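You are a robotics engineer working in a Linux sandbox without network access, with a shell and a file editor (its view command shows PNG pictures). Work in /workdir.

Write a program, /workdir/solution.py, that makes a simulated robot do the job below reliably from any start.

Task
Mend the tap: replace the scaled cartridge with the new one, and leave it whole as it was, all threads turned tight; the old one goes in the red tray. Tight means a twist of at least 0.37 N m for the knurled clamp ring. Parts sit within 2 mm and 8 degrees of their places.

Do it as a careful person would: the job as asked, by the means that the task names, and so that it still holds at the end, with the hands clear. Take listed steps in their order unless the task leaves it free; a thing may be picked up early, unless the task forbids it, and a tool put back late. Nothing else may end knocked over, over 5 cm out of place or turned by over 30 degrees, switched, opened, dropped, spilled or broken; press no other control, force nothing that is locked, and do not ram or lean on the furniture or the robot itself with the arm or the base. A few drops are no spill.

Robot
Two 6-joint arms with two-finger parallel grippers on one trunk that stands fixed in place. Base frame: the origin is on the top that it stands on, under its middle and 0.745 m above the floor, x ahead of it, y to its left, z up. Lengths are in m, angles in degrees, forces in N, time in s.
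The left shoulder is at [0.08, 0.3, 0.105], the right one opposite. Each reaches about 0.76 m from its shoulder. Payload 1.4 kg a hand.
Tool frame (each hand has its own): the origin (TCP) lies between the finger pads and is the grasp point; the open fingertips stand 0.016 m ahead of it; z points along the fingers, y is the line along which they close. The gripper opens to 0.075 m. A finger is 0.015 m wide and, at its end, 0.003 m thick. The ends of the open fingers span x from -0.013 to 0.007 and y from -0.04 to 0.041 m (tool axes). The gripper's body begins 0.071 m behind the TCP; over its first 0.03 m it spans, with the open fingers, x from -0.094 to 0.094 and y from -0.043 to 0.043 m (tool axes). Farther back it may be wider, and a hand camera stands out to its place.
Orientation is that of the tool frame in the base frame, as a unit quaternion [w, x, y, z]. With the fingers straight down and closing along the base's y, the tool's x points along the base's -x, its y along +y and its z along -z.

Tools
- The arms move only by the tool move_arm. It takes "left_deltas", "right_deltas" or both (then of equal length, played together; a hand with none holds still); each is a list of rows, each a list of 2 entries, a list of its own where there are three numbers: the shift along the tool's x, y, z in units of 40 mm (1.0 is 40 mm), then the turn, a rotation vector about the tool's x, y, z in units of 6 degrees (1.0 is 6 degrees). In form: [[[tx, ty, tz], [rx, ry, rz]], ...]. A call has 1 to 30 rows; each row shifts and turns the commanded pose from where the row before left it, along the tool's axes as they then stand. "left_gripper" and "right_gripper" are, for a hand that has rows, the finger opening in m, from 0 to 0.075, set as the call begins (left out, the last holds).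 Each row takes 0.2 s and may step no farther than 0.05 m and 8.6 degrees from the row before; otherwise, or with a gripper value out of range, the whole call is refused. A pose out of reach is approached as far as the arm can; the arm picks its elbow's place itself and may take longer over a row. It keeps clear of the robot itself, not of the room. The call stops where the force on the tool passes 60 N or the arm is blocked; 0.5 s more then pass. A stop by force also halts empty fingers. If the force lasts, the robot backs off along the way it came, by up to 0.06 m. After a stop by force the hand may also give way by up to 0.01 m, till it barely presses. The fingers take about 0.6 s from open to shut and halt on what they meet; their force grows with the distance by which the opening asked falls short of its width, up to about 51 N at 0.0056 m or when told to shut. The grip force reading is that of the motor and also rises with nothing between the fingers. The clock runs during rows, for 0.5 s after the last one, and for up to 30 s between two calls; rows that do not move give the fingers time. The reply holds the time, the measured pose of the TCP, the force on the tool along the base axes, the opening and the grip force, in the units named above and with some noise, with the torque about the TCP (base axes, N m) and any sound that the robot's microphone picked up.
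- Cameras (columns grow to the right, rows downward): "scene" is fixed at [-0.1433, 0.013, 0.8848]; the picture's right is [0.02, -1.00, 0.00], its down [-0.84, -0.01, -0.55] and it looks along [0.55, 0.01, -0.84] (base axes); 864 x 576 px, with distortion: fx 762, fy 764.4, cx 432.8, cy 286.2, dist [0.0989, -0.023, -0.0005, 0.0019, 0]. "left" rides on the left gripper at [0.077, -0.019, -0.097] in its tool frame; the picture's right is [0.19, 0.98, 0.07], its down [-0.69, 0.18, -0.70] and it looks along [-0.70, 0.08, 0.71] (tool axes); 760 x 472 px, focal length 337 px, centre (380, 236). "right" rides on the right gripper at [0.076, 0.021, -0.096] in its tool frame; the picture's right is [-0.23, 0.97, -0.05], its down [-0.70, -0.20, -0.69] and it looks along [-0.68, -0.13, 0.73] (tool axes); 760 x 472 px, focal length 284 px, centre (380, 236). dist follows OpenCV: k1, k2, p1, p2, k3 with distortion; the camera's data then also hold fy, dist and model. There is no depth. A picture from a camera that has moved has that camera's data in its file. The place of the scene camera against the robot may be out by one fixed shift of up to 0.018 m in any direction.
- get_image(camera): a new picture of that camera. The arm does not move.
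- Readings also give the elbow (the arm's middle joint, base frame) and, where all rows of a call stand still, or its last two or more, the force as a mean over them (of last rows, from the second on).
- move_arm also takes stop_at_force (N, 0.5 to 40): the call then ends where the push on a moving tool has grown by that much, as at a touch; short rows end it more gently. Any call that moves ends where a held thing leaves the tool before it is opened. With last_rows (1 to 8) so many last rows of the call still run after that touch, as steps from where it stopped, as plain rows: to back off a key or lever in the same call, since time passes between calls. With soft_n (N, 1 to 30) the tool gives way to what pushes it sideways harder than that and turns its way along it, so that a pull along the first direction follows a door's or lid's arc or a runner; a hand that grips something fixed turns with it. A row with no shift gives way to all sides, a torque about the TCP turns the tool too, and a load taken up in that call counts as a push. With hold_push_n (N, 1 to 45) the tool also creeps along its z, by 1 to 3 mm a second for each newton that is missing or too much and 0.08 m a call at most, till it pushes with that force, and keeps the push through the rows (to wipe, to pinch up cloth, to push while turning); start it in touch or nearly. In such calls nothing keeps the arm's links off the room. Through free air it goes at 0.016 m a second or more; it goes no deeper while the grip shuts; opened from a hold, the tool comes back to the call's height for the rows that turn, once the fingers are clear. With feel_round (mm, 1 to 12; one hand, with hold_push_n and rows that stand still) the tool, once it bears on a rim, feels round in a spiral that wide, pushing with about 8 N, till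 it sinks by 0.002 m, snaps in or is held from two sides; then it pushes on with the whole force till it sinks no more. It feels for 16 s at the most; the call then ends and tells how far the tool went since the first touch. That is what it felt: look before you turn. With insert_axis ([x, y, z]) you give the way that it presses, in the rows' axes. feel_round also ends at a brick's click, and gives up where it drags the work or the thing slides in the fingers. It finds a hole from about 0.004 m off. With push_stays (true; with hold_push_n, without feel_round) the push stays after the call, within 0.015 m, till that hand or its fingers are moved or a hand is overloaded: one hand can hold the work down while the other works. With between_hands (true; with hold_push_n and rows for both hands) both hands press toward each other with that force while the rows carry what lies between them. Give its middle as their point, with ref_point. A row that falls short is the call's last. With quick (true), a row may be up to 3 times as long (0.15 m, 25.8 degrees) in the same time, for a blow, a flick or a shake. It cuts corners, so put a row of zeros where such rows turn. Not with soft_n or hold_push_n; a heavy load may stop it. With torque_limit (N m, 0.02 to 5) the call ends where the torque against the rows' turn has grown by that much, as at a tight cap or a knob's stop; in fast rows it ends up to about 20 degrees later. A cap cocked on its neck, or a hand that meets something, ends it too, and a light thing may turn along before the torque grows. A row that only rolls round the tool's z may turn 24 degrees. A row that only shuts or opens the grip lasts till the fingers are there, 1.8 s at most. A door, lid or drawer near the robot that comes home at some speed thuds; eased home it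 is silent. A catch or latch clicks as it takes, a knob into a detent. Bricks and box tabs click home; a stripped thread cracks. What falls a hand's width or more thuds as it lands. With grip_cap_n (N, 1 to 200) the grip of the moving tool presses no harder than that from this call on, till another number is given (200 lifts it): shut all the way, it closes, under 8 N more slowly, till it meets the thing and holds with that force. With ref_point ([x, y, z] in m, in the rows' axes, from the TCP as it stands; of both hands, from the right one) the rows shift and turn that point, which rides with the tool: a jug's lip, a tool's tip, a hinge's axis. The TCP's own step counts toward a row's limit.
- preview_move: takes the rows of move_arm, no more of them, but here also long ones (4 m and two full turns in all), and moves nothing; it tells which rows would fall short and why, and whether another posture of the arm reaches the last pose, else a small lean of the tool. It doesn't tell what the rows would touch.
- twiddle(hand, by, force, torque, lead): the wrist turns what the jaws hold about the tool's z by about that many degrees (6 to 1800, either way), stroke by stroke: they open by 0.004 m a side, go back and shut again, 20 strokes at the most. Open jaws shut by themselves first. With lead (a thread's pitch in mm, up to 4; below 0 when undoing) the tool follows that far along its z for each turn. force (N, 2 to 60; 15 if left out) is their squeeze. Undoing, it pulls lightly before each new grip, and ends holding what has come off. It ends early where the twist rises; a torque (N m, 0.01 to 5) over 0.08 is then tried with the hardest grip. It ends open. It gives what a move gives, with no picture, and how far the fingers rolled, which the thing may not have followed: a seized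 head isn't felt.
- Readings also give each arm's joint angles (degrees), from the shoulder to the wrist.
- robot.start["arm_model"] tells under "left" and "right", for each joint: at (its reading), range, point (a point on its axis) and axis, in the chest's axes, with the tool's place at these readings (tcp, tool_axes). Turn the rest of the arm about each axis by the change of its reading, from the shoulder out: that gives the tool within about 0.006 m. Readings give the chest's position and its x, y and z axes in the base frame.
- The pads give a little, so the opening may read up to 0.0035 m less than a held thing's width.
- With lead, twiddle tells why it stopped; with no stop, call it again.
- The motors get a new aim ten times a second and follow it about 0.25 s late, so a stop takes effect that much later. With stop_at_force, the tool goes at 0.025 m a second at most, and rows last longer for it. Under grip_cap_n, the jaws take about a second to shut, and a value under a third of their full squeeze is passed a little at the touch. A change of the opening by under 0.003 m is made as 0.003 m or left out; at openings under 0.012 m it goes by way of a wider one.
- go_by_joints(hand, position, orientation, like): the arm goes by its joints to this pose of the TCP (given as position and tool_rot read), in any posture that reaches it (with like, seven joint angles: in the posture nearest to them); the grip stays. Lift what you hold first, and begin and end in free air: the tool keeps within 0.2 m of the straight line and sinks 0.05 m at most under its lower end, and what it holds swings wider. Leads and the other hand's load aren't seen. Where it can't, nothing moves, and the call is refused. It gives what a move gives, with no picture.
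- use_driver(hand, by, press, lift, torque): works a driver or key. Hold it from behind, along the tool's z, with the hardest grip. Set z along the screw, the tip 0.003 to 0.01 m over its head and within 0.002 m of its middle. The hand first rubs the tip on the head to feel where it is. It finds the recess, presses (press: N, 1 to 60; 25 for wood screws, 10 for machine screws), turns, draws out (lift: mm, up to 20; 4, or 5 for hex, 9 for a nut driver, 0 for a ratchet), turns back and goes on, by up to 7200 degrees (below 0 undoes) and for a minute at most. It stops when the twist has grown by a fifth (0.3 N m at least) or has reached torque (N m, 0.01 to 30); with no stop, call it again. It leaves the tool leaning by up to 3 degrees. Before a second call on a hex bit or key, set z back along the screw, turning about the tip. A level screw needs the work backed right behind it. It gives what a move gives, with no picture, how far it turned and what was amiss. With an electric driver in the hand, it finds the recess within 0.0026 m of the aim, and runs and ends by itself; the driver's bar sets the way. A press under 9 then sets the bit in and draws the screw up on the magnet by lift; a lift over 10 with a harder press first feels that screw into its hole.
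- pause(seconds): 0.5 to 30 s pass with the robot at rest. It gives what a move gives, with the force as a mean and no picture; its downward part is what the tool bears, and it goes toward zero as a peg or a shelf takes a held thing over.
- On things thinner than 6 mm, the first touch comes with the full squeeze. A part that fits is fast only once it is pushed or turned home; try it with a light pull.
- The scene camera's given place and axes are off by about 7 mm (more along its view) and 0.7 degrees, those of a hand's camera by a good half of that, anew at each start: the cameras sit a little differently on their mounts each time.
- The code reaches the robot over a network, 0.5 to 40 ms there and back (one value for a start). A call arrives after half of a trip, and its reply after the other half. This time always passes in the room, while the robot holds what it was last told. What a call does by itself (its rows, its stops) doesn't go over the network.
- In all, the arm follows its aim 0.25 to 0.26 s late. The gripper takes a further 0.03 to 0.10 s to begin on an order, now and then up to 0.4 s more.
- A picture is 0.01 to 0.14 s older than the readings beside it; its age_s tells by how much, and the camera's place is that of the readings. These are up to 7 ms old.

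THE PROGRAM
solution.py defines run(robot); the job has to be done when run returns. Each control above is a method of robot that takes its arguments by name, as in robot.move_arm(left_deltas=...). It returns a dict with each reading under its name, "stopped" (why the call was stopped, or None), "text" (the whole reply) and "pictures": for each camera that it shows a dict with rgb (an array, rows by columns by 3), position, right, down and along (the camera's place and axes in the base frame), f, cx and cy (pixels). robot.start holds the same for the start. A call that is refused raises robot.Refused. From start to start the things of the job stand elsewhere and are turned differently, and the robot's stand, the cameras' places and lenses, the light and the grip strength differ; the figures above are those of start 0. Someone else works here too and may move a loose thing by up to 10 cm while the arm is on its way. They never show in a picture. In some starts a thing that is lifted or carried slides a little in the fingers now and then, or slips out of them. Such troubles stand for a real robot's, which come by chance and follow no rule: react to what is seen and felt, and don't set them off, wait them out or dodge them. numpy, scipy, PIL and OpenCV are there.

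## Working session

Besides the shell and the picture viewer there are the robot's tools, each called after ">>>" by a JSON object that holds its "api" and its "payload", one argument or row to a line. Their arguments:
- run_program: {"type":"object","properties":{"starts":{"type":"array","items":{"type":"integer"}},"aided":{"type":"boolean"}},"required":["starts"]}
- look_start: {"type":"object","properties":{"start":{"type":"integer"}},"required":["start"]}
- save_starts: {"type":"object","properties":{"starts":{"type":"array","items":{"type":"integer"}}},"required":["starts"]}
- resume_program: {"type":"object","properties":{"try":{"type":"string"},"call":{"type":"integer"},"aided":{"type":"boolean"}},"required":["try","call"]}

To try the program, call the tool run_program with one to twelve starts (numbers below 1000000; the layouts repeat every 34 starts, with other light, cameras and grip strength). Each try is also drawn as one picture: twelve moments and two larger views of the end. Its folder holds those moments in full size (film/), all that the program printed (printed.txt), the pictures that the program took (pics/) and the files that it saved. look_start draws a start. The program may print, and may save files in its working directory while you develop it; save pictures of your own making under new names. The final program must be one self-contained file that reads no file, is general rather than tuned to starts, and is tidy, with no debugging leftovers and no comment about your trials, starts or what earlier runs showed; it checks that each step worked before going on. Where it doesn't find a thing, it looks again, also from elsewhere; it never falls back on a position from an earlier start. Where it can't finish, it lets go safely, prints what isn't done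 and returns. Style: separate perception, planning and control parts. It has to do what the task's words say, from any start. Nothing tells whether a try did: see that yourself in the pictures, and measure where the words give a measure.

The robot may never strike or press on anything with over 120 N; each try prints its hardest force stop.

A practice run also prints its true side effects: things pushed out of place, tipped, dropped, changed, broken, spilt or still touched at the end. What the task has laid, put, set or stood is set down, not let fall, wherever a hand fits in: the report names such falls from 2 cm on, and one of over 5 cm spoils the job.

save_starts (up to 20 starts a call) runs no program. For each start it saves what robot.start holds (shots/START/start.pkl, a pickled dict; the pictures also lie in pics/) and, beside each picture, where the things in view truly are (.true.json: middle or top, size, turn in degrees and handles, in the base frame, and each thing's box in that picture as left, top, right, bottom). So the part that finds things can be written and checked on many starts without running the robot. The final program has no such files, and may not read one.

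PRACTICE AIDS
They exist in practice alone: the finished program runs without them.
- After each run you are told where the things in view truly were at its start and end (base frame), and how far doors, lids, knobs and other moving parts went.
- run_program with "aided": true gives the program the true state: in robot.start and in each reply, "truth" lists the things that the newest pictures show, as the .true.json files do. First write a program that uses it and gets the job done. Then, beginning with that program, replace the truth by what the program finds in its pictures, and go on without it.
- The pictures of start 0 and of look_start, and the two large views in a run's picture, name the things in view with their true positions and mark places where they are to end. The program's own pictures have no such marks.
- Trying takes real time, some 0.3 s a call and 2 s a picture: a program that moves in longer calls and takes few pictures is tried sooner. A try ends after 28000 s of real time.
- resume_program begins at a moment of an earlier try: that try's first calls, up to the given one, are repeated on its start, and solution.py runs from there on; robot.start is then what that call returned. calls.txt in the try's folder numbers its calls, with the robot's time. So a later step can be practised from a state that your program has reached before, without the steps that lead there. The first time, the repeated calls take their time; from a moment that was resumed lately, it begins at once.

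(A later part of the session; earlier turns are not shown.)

```bash
cd /workdir && cat src/j_job.py
```

```text
# ======================================================================================
# Skills, part 1: moving about and looking
# ======================================================================================

MIDDLE = np.array([0.32, 0.1, 0.0])  # of the space that both arms reach


class Missing(Trouble):
    """A thing is not where it was believed to be."""

    def __init__(self, thing):
        super().__init__("the " + thing.name + " is not where it was")
        self.thing = thing


class Looking:
    def __init__(self, robot):
        self.robot, self.world = robot, World(robot.start)
        self.plan, self.tap = Planner(self.world), self.world.tap
        self.arms = []
        self.arms += [Arm(robot, self.world, hand, self.arms) for hand in self.world.hands]
        self.left, self.right = self.arms
        self.holding_tap, self.holding_joints = False, None

    def travel(self, arm, target, opening=OPEN):
        """Goes to a pose along a clear way; what the hand carries stays in its fingers."""
        opening = None if self.world.held_by(arm.hand) else opening
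        arm.move(self.plan.route(arm.hand, target, opening), FAST, opening=opening)

    def rest(self, *arms):
        """Takes arms out of the way."""
        for arm in arms:
            if arm is self.right and self.holding_tap:
                self.holding_tap = False
                arm.relax()
                arm.hand.strain()
                arm.toward(raised(arm.hand.place, 0.015) @ shift(z=-0.05))
            if length(self.plan.rest(arm.hand)[:3, 3] - arm.hand.position) > 0.03:
                self.travel(arm, self.plan.rest(arm.hand))

    def view(self, name):
        return View(self.world, name, self.robot.get_image(camera=name)["pictures"][name])

    def look(self, arm, *needed, also=()):
        """Takes a picture with a hand's camera and follows things in it; the needed ones must be there."""
        view = self.view(arm.side)
        for thing in needed:
            if view.follow(thing) is False:
                raise Missing(thing)
        for thing in filter(self.world.known, also):
            view.follow(thing)
        return view

    def outlooks(self, near):
        """Pictures of the table, at first around a position, from more and more places."""
        self.rest(self.right, self.left)
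        yield self.view("scene")
        for point, arm in itertools.product((near, MIDDLE + [0, 0.2, 0], MIDDLE - [0, 0.2, 0]), self.arms):
            self.rest(self.right, self.left)
            try:
                outlook = self.plan.viewpoint(arm.hand, point * [1, 1, 0], 0.38, (0, 12, 24))
            except Unreachable:
                continue
            self.travel(arm, outlook)
            yield self.view(arm.side)
            yield self.view("scene")

    def close_ups(self, arm, thing):
        """Close pictures of a thing, each from another side."""
        earlier = []
        for _ in range(4):
            self.travel(arm, self.plan.close_up(arm.hand, thing, earlier))
            earlier.append(unit(thing.middle - arm.hand.camera.position))
            yield self.view(arm.side)

    def inspect(self, thing):
        """Looks closely at a find until two pictures agree on how it lies, and tells whether they did."""
        on_tap, misses, finds = thing.parent is self.tap, 0, []
        arm, other = sorted(self.arms, key=lambda arm: 0 if on_tap else length(thing.middle - arm.chain.foot))
        self.rest(other)
        for view in self.close_ups(arm, thing):
            if not (view.spot_on_tap(thing) if on_tap else view.spot(thing, thing.middle, 0)):
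                misses += 1
            elif any(length(thing.middle - spot) < 0.01 and thing.place[:3, 2] @ axis > 0.97 for spot, axis in finds):
                return True
            else:
                finds.append((thing.middle, thing.place[:3, 2]))
            if misses > 1 + bool(finds):
                break
        thing.lose()
        return False

    def seek(self, thing, near, radius):
        """Looks for a thing around a position."""
        if isinstance(thing.model, Part) and length((self.tap.position - near)[:2]) < 0.05:
            thing.attach(self.tap, shift(z=thing.model.seat) @ turn(z=heading(thing.within(self.tap))), doubt(5, 5))
            if self.inspect(thing):
                return
        dismissed = []
        for count, view in enumerate(self.outlooks(near)):
            if view.spot(thing, near, radius + 0.05 * count, dismissed=dismissed):
                with contextlib.suppress(Unreachable):
                    if self.inspect(thing):
                        return
                dismissed.append(thing.middle)
        thing.parent, thing.pose = None, pose(near)
        raise Trouble("the " + thing.name + " cannot be found")

    def survey(self):
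        """Finds the things, and learns how the cameras sit and how far off the arms' readings are."""
        world, confirmed = self.world, set()
        for arm in self.arms:
            self.view(arm.side).check_mount()
        for _ in range(2):
            view = self.view("scene")
            for thing in (self.tap, world.grey_tray, world.red_tray):
                if not world.known(thing):
                    view.spot(thing, MIDDLE, 1.0)
            self.rest(self.right, self.left)
        for thing in (self.tap, world.grey_tray):
            if not world.known(thing):
                self.seek(thing, MIDDLE, 1.0)
        view = self.view("scene")
        view.spot_leaflet()
        view.spot(world.new, world.grey_tray.position, 0.2, upright=True)
        loose = (world.grey_tray, world.red_tray, world.new)
        for arm in self.arms:
            self.travel(arm, self.plan.viewpoint(arm.hand, self.tap.position + UP * 0.07, 0.32, (12, 24, 36),
                                                 self.plan.on_tap()))
            view = self.look(arm, self.tap, also=[*loose, world.leaflet])
            view.check_mount()
            confirmed |= view.confirmed
            if not world.known(world.leaflet):
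                view.spot_leaflet()
        for thing in loose:
            if thing not in confirmed:
                self.seek(thing, MIDDLE, 1.0)

    def find_key(self, part):
        """Finds which way the lug of a standing cartridge points, looking from as many sides as that takes."""
        headings, scores = np.arange(0, 360, 4) * DEG, 0
        for view in self.close_ups(self.left, part):
            if view.follow(part) is False:
                raise Missing(part)
            scores += view.key_scores(part, headings)
            best = headings[np.argmax(scores)]
            part.pose = part.pose @ turn(z=best - heading(part.place))
            part.loosen(doubt(0, (0, 0, 2)))
            if scores.max() - scores[np.abs(wrap(headings - best)) > 25 * DEG].max() > 12:
                return


# ======================================================================================
# Skills, part 2: picking up and putting down
# ======================================================================================

class Handling(Looking):
    def close_on(self, arm, part, grip):
        """Shuts the fingers, which draw the part to their middle and square it up."""
        arm.fingers(0.0)
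        if not arm.holds(part):
            arm.release(part)
            raise Trouble("the fingers did not get hold of the " + part.name) if part.seated else Missing(part)
        held, pads = part.within(arm.hand), part.model.tips + 8 * MM
        if part.makeshift:
            held = nudge(as_six(held @ grip) * [1, 0, 1, 0, 1, 0]) @ inverse(grip)
        else:
            direction, lean = part.model.squared(bearing(-inverse(held)[:3, 0])), np.arctan2(-held[0, 2], -held[2, 2])
            held = pose(apply(held, UP * pads) * [1, 0, 1]) @ inverse(leaning(direction, lean)) @ shift(z=-pads)
        self.world.hold(arm.hand, part, held)

    def grasp(self, arm, part, choose_grip):
        """Closes in on a part, starting anew whenever it turns out to be elsewhere, and takes hold of it."""
        guide = self.tap if part.seated else part
        for _ in range(6):
            grip, part.makeshift = choose_grip(arm.hand, part)
            self.travel(arm, lookout(part.place @ grip))
            self.look(arm, guide)
            if not arm.is_over(lookout(part.place @ grip), 12 * MM):
                continue
            arm.settle(lookout(part.place @ grip), 4 * MM)
            arm.slide(drawn(part.place @ grip, 16 * MM), opening=part.width + 0.025)
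            self.look(arm, guide)
            if arm.is_over(drawn(part.place @ grip, 16 * MM), 6 * MM):
                arm.slide(part.place @ grip)
                arm.settle(part.place @ grip, 1.5 * MM)
                if length((part.place @ grip)[:3, 3] - arm.hand.position) < 5 * MM:
                    return self.close_on(arm, part, grip)
                arm.hand.troubled.append(arm.hand.joints)
            arm.toward(drawn(arm.hand.place, 35 * MM))
        raise Trouble("the fingers cannot get round the " + part.name) if part.seated else Missing(part)

    def pick_up(self, part, arms, choose_grip):
        """Takes a loose part with the first of two arms that can grip it properly, or else anyhow. Gives that arm."""
        for arm in arms:
            if part.parent is arm.hand:
                return arm
        for arm in (arms[0], *arms):
            if arm is self.right:
                self.rest(self.right, self.left)
            if self.plan.can_pick(arm.hand, part):
                break
            self.rest(self.right)
        else:
            arm = min(arms, key=lambda arm: self.plan.makeshift(arm.hand, part)[0])
            choose_grip = self.plan.grip_anyhow
        self.grasp(arm, part, choose_grip)
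        arm.rise(45 * MM if part.makeshift else 25 * MM)
        return arm

    def set_down(self, arm, part, place, tray=None):
        """Puts a held part down at a place on the table or in a tray."""
        world = self.world
        guide = tray or world.grey_tray
        spot = inverse(guide.place) @ place

        def target():
            return world.resting(part, guide.place @ spot) @ inverse(part.pose)

        self.travel(arm, raised(target(), 45 * MM))
        self.look(arm, *[tray] * bool(tray), also=[part] if tray else [guide, part])
        arm.slide(raised(target(), 7 * MM))
        if not arm.touch_down(target()):
            raise Trouble("nothing was felt under the " + part.name)
        there = part.place if tilt(place) > 60 * DEG else pose(part.position) @ turn(z=heading(part.place))
        settling = doubt(3, 4) if part.makeshift else doubt((1, 1, 0.5), (0.2, 0.2, 2))
        world.stand(part, world.resting(part, there), settling, inherited=(1, 1, 0, 0, 0, 1))
        arm.release(part)
        arm.back_off()
        if part.makeshift and not self.inspect(part):
            raise Missing(part)
        self.look(arm, part)

    def park(self, arm, part, taker):
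        self.set_down(arm, part, self.plan.parking(arm.hand, part, taker.hand))


# ======================================================================================
# Skills, part 3: work on the tap, which the right hand holds down
# ======================================================================================

class Fitting(Handling):
    HOLD_FORCE, TWIST_HOLD_FORCE, PULL_FORCE = 24.0, 31.0, 38.0
    TIGHT = 0.64  # N m; well above what is asked, since the joints' friction takes a part of it

    def press_tap(self, force=HOLD_FORCE):
        """Presses on the tap's plate, less hard if the robot takes its arm for blocked."""
        for share in (1, 0.85, 0.7):
            with contextlib.suppress(Stopped):
                self.right.bear([self.holding_joints], -share * force * UP)
                break
        self.world.right.strain()
        self.tap.loosen(doubt((0.7, 0.7, 0), (0, 0, 0.7)))

    def hold_tap(self):
        """The right hand presses the tap's plate to the table, and stays so."""
        arm = self.right
        for _ in range(4):
            if self.holding_tap:
                return self.press_tap()
            spot = inverse(self.tap.place) @ self.plan.hold(arm.hand)
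            far, near = raised(spot, 20 * MM) @ shift(z=-70 * MM), raised(spot, 8 * MM) @ shift(z=-8 * MM)
            self.travel(arm, self.tap.place @ far, 0.0)
            self.look(arm, self.tap)
            if arm.is_over(self.tap.place @ far, 15 * MM):
                arm.slide(self.tap.place @ near)
                self.holding_tap = True
                self.look(arm, self.tap)
                if not arm.touch_down(self.tap.place @ spot, 13 * MM):
                    break
                self.holding_joints = arm.hand.joints
        raise Missing(self.tap)

    def look_from_both_sides(self, part):
        self.look(self.left, self.tap, also=[part])
        self.look(self.right, also=[self.tap, part])

    def rise_of(self, part):
        return part.within(self.tap)[2, 3] - part.model.seat

    def over_seat(self, part, angle, rise, aside=np.eye(4)):
        """The tool's pose with a held part so far above its seat."""
        return self.tap.place @ shift(z=part.model.seat + rise) @ turn(z=angle) @ aside @ inverse(part.pose)

    # ---- parts that slide ----

    def pull_off(self, part):
        """Pulls a held part straight up, a little harder whenever it does not come."""
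        arm, start, first, force = self.left, self.world.left.place, self.rise_of(part), 4.0
        while self.rise_of(part) < part.model.travel + 3 * MM:
            if force > self.PULL_FORCE:
                self.let_go_on_tap(part)
                raise Trouble("the " + part.name + " does not come off")
            before = self.rise_of(part)
            arm.bear(arm.line(raised(start, before - first)), force=force * UP)
            force = max(force + 3.0 - 0.3 * (self.rise_of(part) - before) / MM, 4.0)
        arm.toward(raised(start, part.model.lift + 15 * MM - first))
        self.look(arm, self.tap, also=[part])

    def line_up(self, part, angle):
        """Brings a held part over its seat, just short of where it begins to fit."""
        arm, model = self.left, part.model
        self.travel(arm, self.over_seat(part, angle, model.lift + 14 * MM))
        self.look(arm, self.tap, also=[part])
        arm.settle(self.over_seat(part, angle, model.lift + 10 * MM), 4 * MM)
        for _ in range(3):
            arm.slide(self.over_seat(part, angle, model.travel + 4 * MM))
            self.look(arm, self.tap, also=[part])
            if length(part.within(self.tap)[:2, 3]) < 2 * MM:
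                break
        arm.settle(self.over_seat(part, angle, model.travel + 3 * MM), 0.6 * MM)

    def start_on(self, part, angle):
        """Lowers a part until it has begun to fit. If it lands on the rim, it is tipped and drawn over that."""
        arm, rim, tip = self.left, part.model.travel, (-5 if part is self.world.new else 5) * DEG

        def lower(side, rise, offset, share, down, drag=0.0):
< truncated lines 320-343 >
...)
            way = arm.line(*(axis @ turn(z=angle * DEG) @ inverse(axis) @ target for angle in wiggle))
            arm.bear(way, -force * UP, (0.008, 3 * DEG))
            if "snap" in arm.heard:
                return
            stalls = stalls + 1 if self.rise_of(part) > before - 3 * MM else 0
            force += 4.0 if stalls else 0.0

    def snap_home(self, part):
        """Presses on top of a part with the fingertips, which cannot slide off there, until it is heard to snap."""
        arm, on_top = self.left, self.plan.press(part)
        self.travel(arm, self.tap.place @ raised(on_top, 12 * MM), part.model.crown[1] * MM)
        self.look(arm, self.tap)
        arm.settle(self.tap.place @ raised(on_top, 5 * MM), 1 * MM)
        with contextlib.suppress(Stopped):
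            for force in (3, 16, 22, 28, 34, 40, 45, 50):
                if "snap" not in arm.heard:
                    arm.bear(arm.line(self.tap.place @ on_top), -force * UP, (0.008, 3 * DEG))
        arm.relax()
        arm.back_off()
        self.look_from_both_sides(part)
        if "snap" not in arm.heard:
            raise Trouble("the " + part.name + " does not snap into place")

    def let_go_on_tap(self, part):
        """Opens the fingers round a part that the tap guides, and looks how it sits."""
        self.left.relax()
        there = shift(z=part.model.seat + max(self.rise_of(part), 0)) @ turn(z=heading(part.within(self.tap)))
        part.attach(self.tap, there, doubt((0.7, 0.7, 3), (1, 1, 2.5)))
        self.left.release(part)
        self.left.back_off()
        self.look_from_both_sides(part)

    def confirm_seated(self, part):
        there = part.within(self.tap)
        if (self.rise_of(part) > 2.2 * MM or length(there[:2, 3]) > 2.5 * MM or tilt(there) > 4 * DEG
                or (part.model.period and abs(heading(there)) > 6 * DEG)):
            raise Trouble("the " + part.name + " does not sit in its place")
        self.world.seat(part)

    # ---- the clamp ring ----

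    def ring_grip(self, direction, lean, rise):
        return self.tap.place @ shift(z=RING.seat + rise) @ RING.grip(direction, lean)

    def hand_direction(self, near):
        """The left hand's direction against the tap, within half a turn of a given one."""
        return near + wrap(bearing(-self.world.left.within(self.tap)[:3, 0]) - near)

    def ring_arc(self, last, lean, rise, end_rise):
        first = self.hand_direction(last)
        return self.left.through([self.ring_grip(first + share * (last - first), lean, rise + share * (end_rise - rise))
                                  for share in np.linspace(0, 1, 25)[1:]])

    def reach_ring(self, direction, lean, rise):
        self.travel(self.left, lookout(self.ring_grip(direction, lean, rise)))
        self.look(self.left, self.tap)
        self.left.settle(lookout(self.ring_grip(direction, lean, rise)), 4 * MM)
        self.left.slide(self.ring_grip(direction, lean, rise + 10 * MM))

    def grip_ring(self, direction, lean, rise, force=200):
        """Swings the open hand round the ring and grips it anew."""
        arm, ring = self.left, self.world.ring
        ring.attach(self.tap, shift(z=RING.seat + rise), doubt((0.2, 0.2, 1), 0.3))
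        ring.makeshift = None
        arm.move(self.ring_arc(direction, lean, rise + 3 * MM, rise), FAST)
        self.look(arm, self.tap, also=[ring])
        arm.settle(self.ring_grip(direction, lean, rise), 1.5 * MM)
        arm.fingers(0.0, force)
        if not arm.holds(ring):
            arm.release(ring)
            raise Trouble("the fingers did not get hold of the clamp ring")

    def twist_ring(self, twist):
        """Twists the gripped ring more and more, following it as it gives, and tells whether it stood that.

        It did if it came to rest under the twist, or if most of the twist lasted while the whole tap crept along.
        """
        arm, start, axis = self.left, self.world.left.place, pose(self.tap.position)
        angles, felt = [0.0], []
        self.press_tap(self.TWIST_HOLD_FORCE)
        for count, share in enumerate(np.minimum(0.4 + 0.2 * np.arange(10), 1)):
            target = axis @ turn(z=angles[-1] + np.sign(twist) * 0.3 * DEG) @ inverse(axis) @ start
            arm.bear(arm.line(target), twist=share * twist)
            angles.append(heading(arm.hand.place @ inverse(start)))
            felt.append(arm.twist() / twist)
            at_rest = count > 3 and abs(angles[-1] - angles[-2]) < 0.7 * DEG and np.mean(felt[-2:]) > 0.75
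            stood = at_rest or (count > 5 and np.mean(felt[3:]) > 0.84 - 0.022 * count)
            if stood or abs(angles[-1]) > 30 * DEG or (count > 3 and np.mean(felt[-3:]) < 0.25):
                break
        arm.relax()
        self.press_tap()
        return stood

    def free_ring(self, direction, lean, rise):
        """Loosens a tight ring with a firm twist. One caught at the start of its thread is turned in a little."""
        self.left.release(self.world.ring)
        self.press_tap()
        self.grip_ring(direction, lean, rise)
        if self.rise_of(self.world.ring) > THREAD_LENGTH / 2:
            self.left.wind(self.ring_arc(direction - 50 * DEG, lean, rise, rise), 0.3)
        elif self.twist_ring(self.TIGHT):
            self.twist_ring(1.3 * self.TIGHT)

    def unscrew_ring(self):
        """Turns the ring stroke by stroke, and tries after each whether it lifts."""
        arm, ring = self.left, self.world.ring
        lean, low, high = self.plan.stroke()
        middle, rise = (low + high) / 2, np.clip(self.rise_of(ring), 0, THREAD_LENGTH)
        self.reach_ring(middle, lean, rise)
        for _ in range(int(7 * 2 * np.pi / (high - low))):
            self.grip_ring(low, lean, rise)
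            end_rise = min(rise + (high - low) * THREAD_LEAD, THREAD_LENGTH)
            stuck = arm.wind(self.ring_arc(high, lean, rise, end_rise), 0.3)
            rise, start = min(rise + (self.hand_direction(middle) - low) * THREAD_LEAD, THREAD_LENGTH), arm.hand.place
            if stuck:
                self.free_ring(middle, lean, rise)
            elif rise > 0.6 * THREAD_LENGTH:
                arm.bear(arm.line(raised(start, 5 * MM)), 2.5 * UP)
                if arm.hand.position[2] > start[2, 3] + 4.5 * MM:
                    self.world.hold(arm.hand, ring, inverse(RING.grip(high, lean)))
                    arm.move(self.ring_arc(middle, lean, rise + 12 * MM, RING.lift + 12 * MM), FAST)
                    return self.look(arm, self.tap, also=[ring])
            arm.release(ring)
        raise Trouble("the clamp ring does not come off")

    def screw_on_ring(self):
        """Runs the ring down with a light grip until it is snug, then tightens it. Tells whether it went home."""
        arm, ring = self.left, self.world.ring
        lean, low, high = self.plan.stroke()
        middle, rise = (low + high) / 2, np.clip(self.rise_of(ring), 0, THREAD_LENGTH)
        self.reach_ring(middle, lean, rise)
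        for _ in range(int(6 * 2 * np.pi / (high - low))):
            self.grip_ring(high, lean, rise, 22)
            end_rise = max(rise - (high - low) * THREAD_LEAD, 0)
            snug = arm.wind(self.ring_arc(low, lean, rise, end_rise), 0.2, -1.5 * UP)
            rise = max(rise - (high - self.hand_direction(middle)) * THREAD_LEAD, 0)
            arm.release(ring)
            if snug:
                self.press_tap()
                self.grip_ring(middle, lean, rise)
                home = self.rise_of(ring) < THREAD_LENGTH / 2
                stood = self.twist_ring(-self.TIGHT if home else -self.TIGHT / 2)
                arm.release(ring)
                if stood:
                    arm.back_off()
                    self.look_from_both_sides(ring)
                    return home
        return False


# ======================================================================================
# The job: each step goes on from whatever state it finds, so that it can be tried again
# ======================================================================================

class Job(Fitting):
    TRIES = 8

    def is_on_thread(self, part):
        return (part is self.world.ring and part.parent is self.tap and tilt(part.place) < Planner.UPRIGHT
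                and self.rise_of(part) < THREAD_LENGTH + 3 * MM)

    def take_off(self, part):
        if part.parent is not self.tap:
            return
        self.hold_tap()
        if self.is_on_thread(part):
            return self.unscrew_ring()
        upright = tilt(part.place) < Planner.UPRIGHT
        self.grasp(self.left, part, self.plan.grip_to_remove if upright else self.plan.grip_anyhow)
        self.pull_off(part)

    def put_aside(self, part):
        self.take_off(part)
        if part.parent is self.world.left:
            self.park(self.left, part, self.left)

    def discard(self, part):
        """Stands a part in the red tray; if the left hand cannot reach that, it leaves the part for the right one."""
        world, tray = self.world, self.world.red_tray
        self.take_off(part)
        for _ in range(4):
            if part.parent is world.table and world.inside(tray, part.position) > 0.018:
                return
            arm = self.pick_up(part, (self.right, self.left), self.plan.grip_to_remove)
            self.rest(*(other for other in self.arms if other is not arm))
            place = self.plan.tray_spot(arm.hand, part, self.holding_joints)
            if place is None:
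                self.park(arm, part, self.right)
            else:
                self.set_down(arm, part, place, tray)
        raise Trouble("the " + part.name + " is not in the red tray")

    def confirm_discarded(self, part):
        """Looks whether a part is still in the red tray, and otherwise puts it there again."""
        if part.parent is self.world.table and self.world.inside(self.world.red_tray, part.position) > 0:
            self.rest(self.right, self.left)
            self.travel(self.right, self.plan.close_up(self.world.right, part, []))
            self.look(self.right, self.world.red_tray, part)
        self.discard(part)

    def fetch(self, part):
        """Gets a part into the left hand so that it can go on the tap, and tells how it is to be turned there."""
        def choose_grip(hand, _):
            if part is self.world.new and hand is self.world.left:
                self.find_key(part)
            return self.plan.grip_to_fit(hand, part)

        for _ in range(7):
            arm = self.pick_up(part, self.arms, choose_grip)
            angle = self.plan.fitting_turn(part)
            if angle is not None:
                return angle
            self.park(arm, part, self.left)
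        raise Trouble("the " + part.name + " cannot be held so that it fits")

    def put_on(self, part):
        """Slides a part on to the tap. If it is there already, it went on amiss and first comes off again."""
        if part.parent is self.tap:
            self.put_aside(part)
        angle = self.fetch(part)
        if not self.holding_tap and self.world.left.position[1] < self.tap.position[1] + 0.05:
            self.rest(self.left)
        self.hold_tap()
        self.line_up(part, angle)
        self.left.heard = ""
        self.start_on(part, angle)
        self.push_home(part)
        self.let_go_on_tap(part)
        if part.model.crown and "snap" not in self.left.heard and self.rise_of(part) < 5 * MM:
            self.snap_home(part)

    def push_on(self, part):
        self.put_on(part)
        self.confirm_seated(part)

    def screw_on(self, ring):
        if not self.is_on_thread(ring):
            self.put_on(ring)
        self.hold_tap()
        if not (self.is_on_thread(ring) and self.screw_on_ring()):
            self.put_aside(ring)
            raise Trouble("the clamp ring does not run down its thread")
        self.confirm_seated(ring)

    def steps(self):
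        world = self.world
        return [("find the tap, the trays and the new cartridge", self.survey),
                ("take off the lever", self.put_aside, world.lever),
                ("take off the dome", self.put_aside, world.dome),
                ("unscrew the clamp ring", self.put_aside, world.ring),
                ("move the old cartridge to the red tray", self.discard, world.old),
                ("fit the new cartridge", self.push_on, world.new),
                ("screw the clamp ring tight", self.screw_on, world.ring),
                ("put on the dome", self.push_on, world.dome),
                ("put on the lever", self.push_on, world.lever),
                ("check that the old cartridge is still in the red tray", self.confirm_discarded, world.old)]

    def get_clear(self):
        """Takes the working hands up and away from whatever they were at."""
        for arm in self.arms:
            part = self.world.held_by(arm.hand)
            if part and length(part.within(self.tap)[:2, 3]) < 0.015 and self.rise_of(part) < part.model.lift:
                self.hold_tap()
                self.pull_off(part)
            elif not (arm is self.right and self.holding_tap) and self.plan.is_hemmed_in(arm.hand):
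                if not part and arm.is_gripping():
                    arm.fingers(arm.hand.opening + 0.02)
                arm.rise(35 * MM)

    def recover(self, trouble):
        thing = getattr(trouble, "thing", None)
        if not thing:
            self.world.left.troubled.append(self.world.left.joints)
        self.get_clear()
        if thing:
            self.rest(self.right, self.left)
            self.seek(thing, thing.position, 0.25)

    def attempt(self, action, *arguments):
        """Does a step. After a mishap, things are put in order and the step is tried again."""
        pending = []
        for _ in range(self.TRIES):
            try:
                while pending:
                    self.recover(pending[-1])
                    pending.pop()
                return action(*arguments)
            except Trouble as trouble:
                print("Trouble:", trouble)
                pending.append(trouble)
        raise pending[-1]

    def withdraw(self):
        """Puts down what the hands still hold, and takes them away."""
        for arm in self.arms:
            part = self.world.held_by(arm.hand)
            if part:
                with contextlib.suppress(Trouble, self.robot.Refused):
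                    self.get_clear()
                    self.park(arm, part, arm)
        for arm in self.arms:
            with contextlib.suppress(Trouble, self.robot.Refused):
                self.rest(arm)


def run(robot):
    job = Job(robot)
    steps = job.steps()
    try:
        while steps:
            job.attempt(*steps[0][1:])
            steps.pop(0)
        print("The tap is mended.")
    except (Trouble, robot.Refused) as trouble:
        print("Stopped:", trouble)
        print("Not done:", "; ".join(step[0] for step in steps))
    job.withdraw()
```

```bash
cd /workdir && cat src/h_plan.py src/i_control.py
```

```text
# ======================================================================================
# Planning: where to grip, to look and to put things down, and how to get there
# ======================================================================================

def raised(T, height):
    return shift(z=height) @ T


def drawn(T, height, back=0.0):
    """A tool pose drawn out of a grip: upward in the plane of the fingers, and back toward the camera's side."""
    T = np.array(T)
    upward = unit(UP - T[..., :3, 1] * T[..., 2, 1:2])
    T[..., :3, 3] += upward * height + np.cross(upward, T[..., :3, 1]) * back
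    return T


def lookout(grip):
    """From where the hand's camera sees what is to be gripped: above it, and the farther back the more it leans."""
    return drawn(grip, 45 * MM, np.clip(-66 * grip[..., 2, :1], 0, 25) * MM)


def grid(half, step):
    """Points on a level square around the origin."""
    marks = np.arange(-round(half / step), round(half / step) + 1) * step
    return np.array([(x, y, 0) for x in marks for y in marks], float)


def shortfall(value, wanted):
    """A cost that is one where the value is zero, and zero where it is as great as wanted."""
    return np.maximum(1 - value / wanted, 0) ** 2


class Unreachable(Trouble):
    """The arm cannot take a pose that is needed."""


def cheapest(options, costs, purpose):
    best = int(np.argmin(costs))
    if not np.isfinite(costs[best]):
        raise Unreachable("no reachable pose to " + purpose)
    return options[best]


class Planner:
    LEAN = 22 * DEG  # the usual lean of the tool, at which the wedge of a finger points straight down
    UPRIGHT = 14 * DEG  # the greatest tilt at which a part is still taken by its proper grip
    TURNED = 2.0  # what it costs to put a round part back turned otherwise than it was

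    def __init__(self, world):
        self.world = world

    def gap(self, points, ignore=()):
        """How far points are from the things that no hand holds."""
        gaps = MAST.distance(points)
        for hand in self.world.hands:
            gaps = np.minimum(gaps, FOOTPLATE.distance(points - hand.chain.foot))
        for thing in self.world.things:
            if self.world.known(thing) and thing not in ignore and thing.parent not in self.world.hands:
                for solid in thing.model.bulk:
                    gaps = np.minimum(gaps, solid.distance(apply(inverse(thing.place @ solid.frame), points)))
        return gaps

    def clearance(self, hand, joints, opening=None, ignore=(), travelling=False):
        """How near an arm comes to anything in each posture. In travel its load and fingertips count in full."""
        held = self.world.held_by(hand)
        load = apply(held.pose, held.model.hull) if held and travelling else np.zeros((0, 3))
        middles, radii = hand.balls(joints, opening, load=load)
        trunk, wrist = len(hand.bulk.trunk), hand.bulk.first_of_hand - 2

        def between(first, first_radii, second, second_radii):
            return (length(first[:, :, None] - second[:, None]) - first_radii[:, None] - second_radii).min((1, 2))

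        other_middles, other_radii = next(other for other in self.world.hands if other is not hand).balls()
        as_read = hand.balls(joints - hand.offsets, opening, load=load)[0]
        from_itself = between(as_read[:, :trunk], radii[:trunk], as_read[:, wrist:], radii[wrist:])
        above = middles[..., 2] - radii - self.world.table.position[2] - Tray.FLOOR
        return np.min([(self.gap(middles[:, trunk:], ignore) - radii[trunk:]).min(1),
                       above[:, trunk:][:, travelling | (radii[trunk:] > 5 * MM)].min(1),
                       between(middles[:, trunk:], radii[trunk:], other_middles[None], other_radii) - 12 * MM,
                       2 * (from_itself - 11 * MM)], 0)

    def is_hemmed_in(self, hand):
        return self.clearance(hand, hand.joints[None], travelling=True)[0] < 15 * MM

    def cost(self, hand, targets, opening=None, ignore=(), graze=0.0):
        """How awkward each tool pose is; infinite where it cannot be taken, even by grazing things so deep."""
        joints, short = hand.readings_for(targets)
        margin = np.minimum(hand.chain.margin(joints), (joints[:, 2] - hand.chain.low[2]) / 3 - 3 * DEG)
        costs = np.full(len(joints), np.inf)
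        fine = np.flatnonzero((short < 0.3 * MM) & (margin > 2 * DEG))
        if len(fine):
            clearance = self.clearance(hand, joints[fine], opening, ignore)
            overlap = np.maximum(2 * MM - clearance, 0)
            costs[fine] = (2 * shortfall(margin[fine], 10 * DEG) + 0.2 * joints[fine, 5] ** 2
                           + sum(3 * shortfall(length(joints[fine] - bad), 50 * DEG) for bad in hand.troubled)
                           + np.where(overlap <= graze, 4 * shortfall(clearance, 25 * MM) + overlap / MM, np.inf))
        return costs.reshape(np.shape(targets)[:-2])

    def route(self, hand, target, opening=None):
        """Joint readings along a clear way to a tool pose."""
        (goal,), (short,) = hand.readings_for(target)
        if short > 1 * MM or hand.chain.margin(goal) < 0:
            raise Unreachable("a pose is out of reach")

        def detour(joints, height, inward):
            T = hand.chain.forward(joints)
            away = (T[:3, 3] - hand.chain.foot) * [1, 1, 0]
            T = pose(UP * height + unit(away) * np.clip(0.27 - length(away), -inward, inward)) @ T
            return hand.chain.solve(T, joints, 2 * DEG, 0.03)[0][0] if height or inward else joints

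        def rated(corners):
            way = np.vstack([np.linspace(a, b, int(np.abs(b - a).max() / (4 * DEG)) + 2)
                             for a, b in zip(corners, corners[1:])])
            gone = np.r_[0, np.cumsum(np.abs(np.diff(way, axis=0)) @ [0.3, 0.2, 0.2, 0.1, 0.1, 0.08])]
            clearance = self.clearance(hand, way, opening, travelling=True)
            wanted = np.min([clearance[0] + 0.15 * gone, clearance[-1] + 0.15 * (gone[-1] - gone), 0 * gone + 0.028], 0)
            return np.max(wanted - clearance), gone[-1], way

        heights = (0, 0.04, 0.09, 0.15)
        ways = [rated([hand.joints, goal])]
        for first, last, inward in sorted(itertools.product(heights, heights, (0, 0.1)), key=sum)[1:]:
            if ways[-1][0] < 4 * MM:
                break
            ways.append(rated([hand.joints, detour(hand.joints, first, inward), detour(goal, last, inward), goal]))
        return min(ways, key=lambda way: max(way[0], 4 * MM) + 0.01 * way[1])[2]

    def rest(self, hand, outward=20 * DEG):
        """A raised pose, turned away from the other arm."""
        direction = outward * np.sign(hand.chain.foot[1])
        return pose(hand.chain.foot) @ turn(z=direction) @ shift(0.25, 0, 0.2) @ leaning(0, self.LEAN)

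    def viewpoint(self, hand, point, distance, leans=(0, 12, 24), ignore=(), rate=lambda rays: 0.0):
        """A tool pose whose camera sees a point past the fingertips. rate gives a cost for each line of sight."""
        ray = np.array([-np.sin(22 * DEG), 0, np.cos(22 * DEG)])
        choices = np.array(list(itertools.product(range(0, 360, 15), leans, (1, 0.8, 1.4)))) * [DEG, DEG, 1]
        options = np.array([pose(point) @ leaning(angle, lean) @ pose(-hand.camera.pose[:3, 3] - share * distance * ray)
                            for angle, lean, share in choices])
        rays = options[:, :3, :3] @ ray
        sights = point - rays[:, None] * np.linspace(0.03, distance, 10)[:, None]
        blocked = np.clip(1 - self.gap(sights, ignore).min(1) / 0.02, 0, 2)
        costs = self.cost(hand, options, OPEN) + 3 * blocked + rate(rays) + 20 * (choices[:, 2] - 1) ** 2
        return cheapest(options, costs + 15 * shortfall(options[:, 2, 3], 0.09), "look from")

    def close_up(self, hand, thing, earlier):
        """A viewpoint near a thing, unlike the earlier lines of sight. A round part shows best along its axis."""
        def rate(rays):
            return (sum(6 * np.exp(-6 * length(rays - ray) ** 2) for ray in earlier)
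                    + (not thing.model.period) * 8 * shortfall(np.abs(rays @ thing.place[:3, 2]), 0.8))

        return self.viewpoint(hand, thing.middle, 0.14 + 2.5 * thing.model.size, (0, 12, 24, 36),
                              self.world.members(thing), rate)

    def hold(self, hand):
        """Where the shut fingers press on the tap's plate, rolled so that the hand stays low."""
        tap = self.world.tap
        outward = bearing(tap.position - hand.chain.foot)
        other = bearing(tap.position - self.world.left.chain.foot)
        choices = np.array(list(itertools.product(range(-40, 41, 10), (46, 52), (90, -90)))) * DEG
        options = [pose(tap.position + UP * PLATE_TOP) @ turn(z=outward + aside) @ shift(-41 * MM) @ leaning(0, lean)
                   @ turn(z=roll) @ inverse(FINGERTIP) for aside, lean, roll in choices]
        costs = self.cost(hand, [T @ shift(z=-25 * MM) for T in options], 0.0)
        costs += self.cost(hand, options, 0.0, self.world.members(tap)) + 2 * np.cos(outward + choices[:, 0] - other)
        costs += 3 * choices[:, 0] ** 2 - 4 * choices[:, 1] - 0.3 * choices[:, 2]
        return cheapest(options, costs, "hold the tap")

    def on_tap(self):
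        return [thing for thing in self.world.things if self.world.tap in (thing, thing.parent)]

    def cost_on_tap(self, part, grips):
        """What it costs the left hand to slide a part on or off the tap with each of the grips."""
        seated = self.world.tap.place @ shift(z=part.model.seat) @ np.array(grips)
        costs = sum(self.cost(self.world.left, shift(z=height) @ seated, part.model.width + 0.02, self.on_tap())
                    for height in (0, part.model.lift + 15 * MM))
        return np.where((seated[..., 2, 0] < -0.15) & (seated[..., 2, 2] < -0.7), costs, np.inf)

    def cost_to_pick(self, hand, part, grips, width=None):
        targets = part.place @ np.array(grips)
        ignore = self.on_tap() if part.parent is self.world.tap else [part]
        opening, graze = min((width or part.model.width) + 0.02, OPEN), 7 * MM * bool(width)
        return (self.cost(hand, targets, opening, ignore, graze)
                + 0.5 * self.cost(hand, lookout(targets), OPEN, ignore))

    def grips(self, part):
        """The grips of a part by lean and direction, as they are taken and as they end up, and a cost for each."""
        model, leans = part.model, np.array([-26, -14, -2, 6, 14, 22, 30, 39]) * DEG
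        taken, final = (np.array([[model.grip(direction, lean) for direction in directions] for lean in leans])
                        for directions in (model.directions, model.squared(model.directions)))
        askew = np.abs(model.directions - model.squared(model.directions))
        return taken, final, 6 * (leans[:, None] - self.LEAN) ** 2 + askew * (200 if part.seated else 12)

    def can_pick(self, hand, part):
        """Whether a part stands so that the hand can take it by its proper grip."""
        return tilt(part.place) < self.UPRIGHT and np.isfinite(self.cost_to_pick(hand, part, self.grips(part)[0])).any()

    def makeshift(self, hand, part):
        """A grip for a part that lies anyhow, with which it can best be turned upright: its cost, pose and width."""
        options, level = [(np.inf, None, None)], np.array([np.sin(6 * DEG), 0, np.cos(6 * DEG)])
        for (grips, width, cost), depth in itertools.product(part.model.makeshift, np.array([8, 5, 2, 0, -2]) * MM):
            tools = part.place @ grips @ shift(z=depth)
            corners = np.array([(x, y, 14, 1 / MM) for x in (-4, 7) for y in np.array([-1, 1]) * (width / MM / 2 + 13)])
            above = (tools @ corners.T * MM)[:, 2].min(1) - self.world.floor(part.middle)
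            grips = (grips @ shift(z=depth))[(tools[:, 2, 2] < -0.7) & (tools[:, 2, 0] < 0.55) & (above > 3.5 * MM)]
            if len(grips):
                askew, tilted = (part.place @ grips)[:, 2, 1], np.arccos(np.clip(-grips[:, 2, :3] @ level, -1, 1))
                costs = (self.cost_to_pick(hand, part, grips, width) + 12 * askew ** 2 - 200 * depth
                         + 9 * np.maximum(tilted - 32 * DEG, 0) + cost)
                options.append((costs.min(), grips[costs.argmin()], width))
        return min(options, key=lambda option: option[0])

    def grip_anyhow(self, hand, part):
        """Like the next two, this gives the tool's pose in the part's frame, and the width if the grip is makeshift."""
        cost, grip, width = self.makeshift(hand, part)
        return cheapest([(grip, width)], [cost], "grip the " + part.name)

    def grip_to_remove(self, hand, part):
        grips, _, costs = self.grips(part)
        costs = costs + self.cost_to_pick(hand, part, grips)
        if part.parent is self.world.tap:
            costs += self.cost_on_tap(part, grips)
        return cheapest(grips.reshape(-1, 4, 4), costs.ravel(), "grip the " + part.name), None

    def grip_to_fit(self, hand, part):
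        """A grip for a standing part, if possible one with which it can go on the tap."""
        grips, final, costs = self.grips(part)
        later = self.cost_on_tap(part, final)
        if not part.model.period:
            later = np.minimum(later, later.min(1, keepdims=True) + self.TURNED)
        costs = costs + np.minimum(later, 10) + self.cost_to_pick(hand, part, grips)
        return cheapest(grips.reshape(-1, 4, 4), costs.ravel(), "grip the " + part.name), None

    def fitting_turn(self, part):
        """By how much a held part is best turned against the tap, or None if it cannot go on as it is held."""
        angles = np.zeros(1) if part.model.period else part.model.directions
        costs = self.cost_on_tap(part, [turn(z=angle) @ inverse(part.pose) for angle in angles])
        costs += self.TURNED * (angles != 0)
        fits = np.isfinite(costs.min()) and part.parent is self.world.left and not part.makeshift
        return angles[np.argmin(costs)] if fits else None

    def press(self, part):
        """The left tool's pose on the tap with the fingertips on a part's crown, such that the wrist bears little."""
        hand, model, (height, width) = self.world.left, part.model, np.array(part.model.crown) * MM
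        grips = [model.grip(angle * DEG, lean * DEG) for angle in range(0, 360, 10) for lean in (16, 22, 28, 36)]
        options = drawn(grips, model.seat + height - model.tips + 4 * MM, -3 * MM)
        targets = raised(self.world.tap.place @ options, 12 * MM)
        levers = hand.chain.slopes(hand.readings_for(targets)[0])[1][:, 2, 3:]
        costs = self.cost(hand, targets, width, self.on_tap()) + 50 * length(levers)
        return cheapest(options, costs, "press on the " + part.name)

    def stroke(self, longest=170 * DEG):
        """The lean, and the lowest and highest direction, between which the left hand can turn the ring."""
        ring, hand, step = self.world.ring, self.world.left, 5 * DEG
        ahead = bearing(-apply(inverse(self.world.tap.place), hand.chain.foot))
        angles = ahead + np.arange(-19, 20) * step
        options = []
        for lean in (16 * DEG, self.LEAN, 28 * DEG):
            grips = np.array([ring.model.grip(angle, lean) for angle in angles])
            costs = self.cost(hand, self.world.tap.place @ shift(z=ring.model.seat + 10 * MM) @ grips, OPEN,
                              self.on_tap())
            for first, last in itertools.combinations(range(len(angles)), 2):
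                if 5 <= last - first <= round(longest / step):
                    options.append((costs[first:last + 1].max() - 0.12 * (last - first) + abs(lean - 18 * DEG),
                                    lean, angles[first], angles[last]))
        return cheapest(options, [option[0] for option in options], "turn the ring")[1:]

    def crowding(self, part, points, rim=0.0):
        """What it costs that sets of a part's points come near other things, or near the wall of a tray."""
        room = self.gap(points, [part]).min(1) - rim
        elbow_room = self.gap(points, [part, self.world.grey_tray, self.world.red_tray]).min(1) - rim
        return np.where(room > 7 * MM, 2 * shortfall(room, 25 * MM) + 4 * shortfall(elbow_room, 70 * MM), np.inf)

    def attitudes(self, part):
        """How a held part may be put down, best first: upright, so that it rights itself, or on its side."""
        axis = np.array(part.model.roll_axis or part.pose[1, :3] * [1, 1, 0], float)
        axis = unit(axis) * (1 if np.cross(UP, part.pose[2, :3]) @ axis > 0 else -1)
        angles = [*np.arange(0, part.model.righting + DEG, 10 * DEG), *np.arange(90, 126, 7) * DEG]
        return [turn(*axis * angle) for angle in angles[:None if part.makeshift else 1]]

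    def spots(self, hand, part, positions, position_costs):
        """Poses of a held part at the given positions, and what each costs."""
        positions = np.c_[positions[:, :2], self.world.floor(positions)]
        hull, grip = part.model.hull, inverse(part.pose)
        position_costs = position_costs + self.crowding(part, positions[:, None] + [UP * 5 * MM, UP * 60 * MM],
                                                        length(hull[hull[:, 2] < 5 * MM, :2]).max())
        chosen, result = np.argsort(position_costs)[:80:3 if part.makeshift else 1], []
        for attitude in self.attitudes(part):
            lift = raised(attitude, -part.model.lowest(attitude))
            places = np.array([pose(position) @ turn(z=angle) @ lift
                               for position in positions[chosen] for angle in np.arange(18) * 20 * DEG])
            costs = (np.repeat(position_costs[chosen], 18) + 5 * tilt(attitude)
                     + self.cost(hand, places @ grip, min(part.width + 0.025, OPEN), [part]))
            best = np.argsort(costs)[:300]
            places, costs = places[best], costs[best]
            costs += self.crowding(part, np.array([apply(T, hull) for T in places]))
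            costs += 0.3 * sum(self.cost(hand, above, OPEN, [part])
                               for above in (raised(places @ grip, 45 * MM), lookout(places @ grip)))
            result.append((places, costs))
        return map(np.concatenate, zip(*result))

    def tray_spot(self, hand, part, holding_joints):
        """Where in the red tray to stand a held part, clear of the arm that holds the tap; None if out of reach."""
        tray, (middles, radii) = self.world.red_tray, self.world.right.balls(holding_joints, 0.0)
        positions = apply(tray.place, grid(33 * MM, 11 * MM))
        room = (length(positions[:, None] + UP * part.model.tips - middles) - radii).min(1)
        costs = 10 * length(positions - tray.position) + 9 * shortfall(room, 0.06)
        places, costs = self.spots(hand, part, positions, costs)
        return places[np.argmin(costs)] if np.isfinite(costs.min()) else None

    def parking(self, hand, part, taker):
        """Where to stand a held part until a hand takes it again: between the things, where there is surely table."""
        world, tray, foot = self.world, self.world.grey_tray, taker.chain.foot
        corners = np.vstack([apply(tray.place, grid(1, 1) * [*tray.model.half, 0]),
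                             apply(world.tap.place, grid(55 * MM, 55 * MM)), world.left.chain.foot, np.zeros(3)])
        sides, positions = ConvexHull(corners[:, :2]).equations, apply(tray.place, grid(0.48, 16 * MM))
        positions = positions[(positions[:, :2] @ sides[:, :2].T + sides[:, 2]).max(1) < 0]
        costs = sum(7 * np.log(length((positions - user.chain.foot)[:, :2]) / 0.29) ** 2 for user in (hand, taker))
        places, costs = self.spots(hand, part, positions, costs + (world.inside(tray, positions) < 0))
        as_on_tap = heading(world.tap.place) - bearing(world.tap.position - foot) + bearing(places[:, :3, 3] - foot)
        costs -= (1.5 if part.model.period else 0.5) * np.cos(bearing(places[:, :3, 0]) - as_on_tap)
        return cheapest(places, costs, "put the " + part.name + " down")


# ======================================================================================
# Control of one arm, whose joints are springs with friction
# ======================================================================================

FAST, NEAR, SLOW, CREEP = (0.042, 8.2 * DEG), (0.016, 6 * DEG), (0.004, 2 * DEG), (0.001, 1 * DEG)


class Stopped(Trouble):
    """A move ended before its last row."""


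class Dropped(Trouble):
    """What the hand held has left it."""

    def __init__(self, thing):
        super().__init__("the " + thing.name + " slipped out of the fingers")
        self.thing = thing


class Arm:
    """Moves an arm along joint readings. A pace is the longest shift and turn of one row."""
    STIFFNESS = np.array([80.0, 80.0, 80.0, 10.0, 10.0, 10.0])
    FRICTION = np.array([0.1, 0.24, 0.27, 0.22, 0.1, 0.15]) * DEG
    LONGEST_LEAD = 0.2

    def __init__(self, robot, world, hand, both):
        self.robot, self.world, self.hand, self.side, self.chain = robot, world, hand, hand.side, hand.chain
        self.aim, self.sag, self.way = hand.joints, np.zeros(6), np.zeros(6)
        self.reply, self.both, self.heard = robot.start, both, ""

    def take(self, reply):
        for arm in self.both:
            arm.reply = reply
            arm.hand.read(reply)
            arm.heard += "".join(line for line in reply["text"].splitlines() if line.startswith("heard"))

    def holds(self, part):
        return abs(self.hand.opening - part.width) < 3.5 * MM and self.is_gripping()

    def is_gripping(self):
        return self.hand.opening > 1 * MM and self.reply[self.side + "_finger_force"] > 3

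    def regain(self):
        """After a stop it is not known what the arm is told, so it is told to stay where it is."""
        self.aim = self.hand.joints
        try:
            self.take(self.robot.go_by_joints(hand=self.side, position=list(self.reply[self.side + "_position"]),
                                              orientation=list(self.reply[self.side + "_tool_rot"]),
                                              like=list(self.reply[self.side + "_joint angles"])))
        except self.robot.Refused:
            pass

    def send(self, aims, opening=None, **options):
        """Plays one row to each aim."""
        poses = self.chain.forward(np.vstack([self.aim, aims]))
        rows = [[(step[:3] / 0.04).tolist(), (step[3:] / (6 * DEG)).tolist()]
                for step in np.round(as_six(inverse(poses[:-1]) @ poses[1:]), 9)]
        if opening is not None:
            options[self.side + "_gripper"] = float(np.clip(opening, 0, OPEN))
        for first in range(0, len(rows), 30):
            self.take(self.robot.move_arm(**{self.side + "_deltas": rows[first:first + 30]}, **options))
            self.aim = aims[:first + 30][-1]
            problem = self.reply["stopped"] or ("out of reach" in self.reply["text"] and "a pose was out of reach")
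            for arm in self.both if problem else ():
                arm.regain()
            for held in filter(None, map(self.world.held_by, self.world.hands)):
                if held.parent.opening < max(held.width - 7 * MM, 0.3 * held.width):
                    held.lose()
                    raise Dropped(held)
            if problem:
                raise Stopped(str(problem))

    def follow(self, way, lead, pace, **options):
        """Goes along joint readings, with an aim that leads them by so much at the end."""
        way = np.vstack([self.hand.joints, way])

        def rows_needed(joints):
            poses = self.chain.forward(joints)
            steps = as_six(inverse(poses[:-1]) @ poses[1:])
            rows = np.maximum(length(steps[:, :3]) / pace[0], length(steps[:, 3:]) / pace[1])
            return np.r_[0, np.cumsum(rows + 1e-9)]

        share = rows_needed(way)[:, None] / rows_needed(way)[-1]
        aims = np.clip(way + (1 - share) * (self.aim - way[0]) + share * lead,
                       self.chain.low + 0.3 * DEG, self.chain.high - 0.3 * DEG)
        aims[0] = self.aim
        gone = rows_needed(aims)
        speeds = np.ones(1) if gone[-1] < 0.6 else np.r_[0.7, np.ones(int(np.ceil(max(gone[-1] - 1.1, 0)))), 0.45]
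        marks = np.cumsum(speeds) / speeds.sum() * gone[-1]
        self.send(np.array([np.interp(marks, gone, column) for column in aims.T]).T, **options)

    def through(self, targets):
        """The joint readings for a run of true tool poses."""
        joints, short = self.hand.readings_for(targets, self.hand.joints)
        if short.max() > 1 * MM or self.chain.margin(joints[-1]) < -1 * DEG:
            raise Unreachable("a pose is out of reach")
        return joints

    def line(self, *targets):
        """The joint readings along straight lines from where the tool is through the targets."""
        return self.through([blend(A, B, share) for A, B in zip((self.hand.place, *targets), targets)
                             for share in np.linspace(0.1, 1, 10)])

    def lead_for(self, way):
        """By how much the aim has to lead so that friction stops each joint at the end of the way."""
        gaps = way[-1] - np.vstack([self.hand.joints, way])
        for joint, column in enumerate(gaps.T):
            clear = column[np.abs(column) > min(0.5 * DEG, np.abs(column).max() * 0.9)]
            if len(clear) and abs(clear[-1]) > 0.04 * DEG:
                self.way[joint] = np.sign(clear[-1])
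        return self.sag + self.way * self.FRICTION

    def move(self, way, pace, **options):
        """Moves through free air, and learns from where the arm comes to rest."""
        self.follow(way, self.lead_for(way), pace, **options)
        self.sag = np.clip(self.sag + 0.3 * np.clip(way[-1] - self.hand.joints, -0.5 * DEG, 0.5 * DEG), -DEG, DEG)

    def slide(self, target, pace=NEAR, **options):
        self.move(self.line(target), pace, **options)

    def toward(self, target, **options):
        """Goes straight toward a pose, as far as the arm reaches."""
        targets = [blend(self.hand.place, target, share) for share in np.linspace(0.1, 1, 10)]
        joints, short = self.hand.readings_for(targets, self.hand.joints)
        within = (short < 1 * MM) & (self.chain.margin(joints) > -1 * DEG)
        self.move(np.vstack([self.hand.joints, joints[within]]), NEAR, **options)

    def rise(self, height):
        self.toward(raised(self.hand.place, height))

    def back_off(self):
        """Leaves what the open fingers are round, for a place from which the camera sees it."""
        target = lookout(self.hand.place)
        self.toward(drawn(self.hand.place, 22 * MM))
        self.toward(target, opening=OPEN)

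    def is_over(self, target, tolerance):
        return length((target[:3, 3] - self.hand.position)[:2]) < tolerance

    def settle(self, target, tolerance, tries=2):
        """Corrects the hand's place until it is within the tolerance sideways, and twice that in height."""
        for _ in range(tries):
            if length((target[:3, 3] - self.hand.position) * [1, 1, 0.5]) < tolerance:
                return
            self.slide(target)

    def bear(self, way, force=(0, 0, 0), pace=NEAR, twist=0.0, **options):
        """Goes along joint readings and ends up with a force at the fingertips and a twist about the vertical."""
        tool, slopes = self.chain.slopes(way[-1] + self.hand.offsets)
        wrench = np.r_[force, np.cross(tool[:3, :3] @ FINGERTIP[:3, 3], force) + twist * UP]
        lead = wrench @ slopes / self.STIFFNESS
        lead /= max(length(slopes[:3] @ lead) / self.LONGEST_LEAD, 1)
        self.follow(way, self.lead_for(way) + lead, pace, **options)

    def wind(self, way, limit, force=(0, 0, 0)):
        """Turns along joint readings until the twist has grown by the limit. Tells whether it did."""
        try:
            self.bear(way, force, FAST, torque_limit=limit)
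        except Stopped:
            return True
        return False

    def twist(self):
        """The torque about the vertical that the hand puts on what it holds."""
        return -self.reply[self.side + "_wrist_torque"][2]

    def relax(self):
        self.follow([self.hand.joints], self.sag, FAST)

    def fingers(self, opening, force=200):
        self.send([self.aim], opening, grip_cap_n=force)

    def release(self, part):
        """Opens the fingers round a part, after taking off any strain that would make the hand spring away."""
        if np.abs(self.aim - self.hand.joints - self.sag).max() > 0.5 * DEG:
            self.relax()
        self.fingers(part.width + 0.02)

    def touch_down(self, target, deepest=20 * MM):
        """Lowers the hand to a pose, and on below it, until something stops it. Tells whether something did."""
        for depth in np.arange(4 * MM, deepest, 4 * MM):
            self.bear(self.line(raised(target, -depth)), pace=SLOW)
            if self.hand.position[2] > target[2, 3] - depth + 2.5 * MM:
                return True
        return False
```

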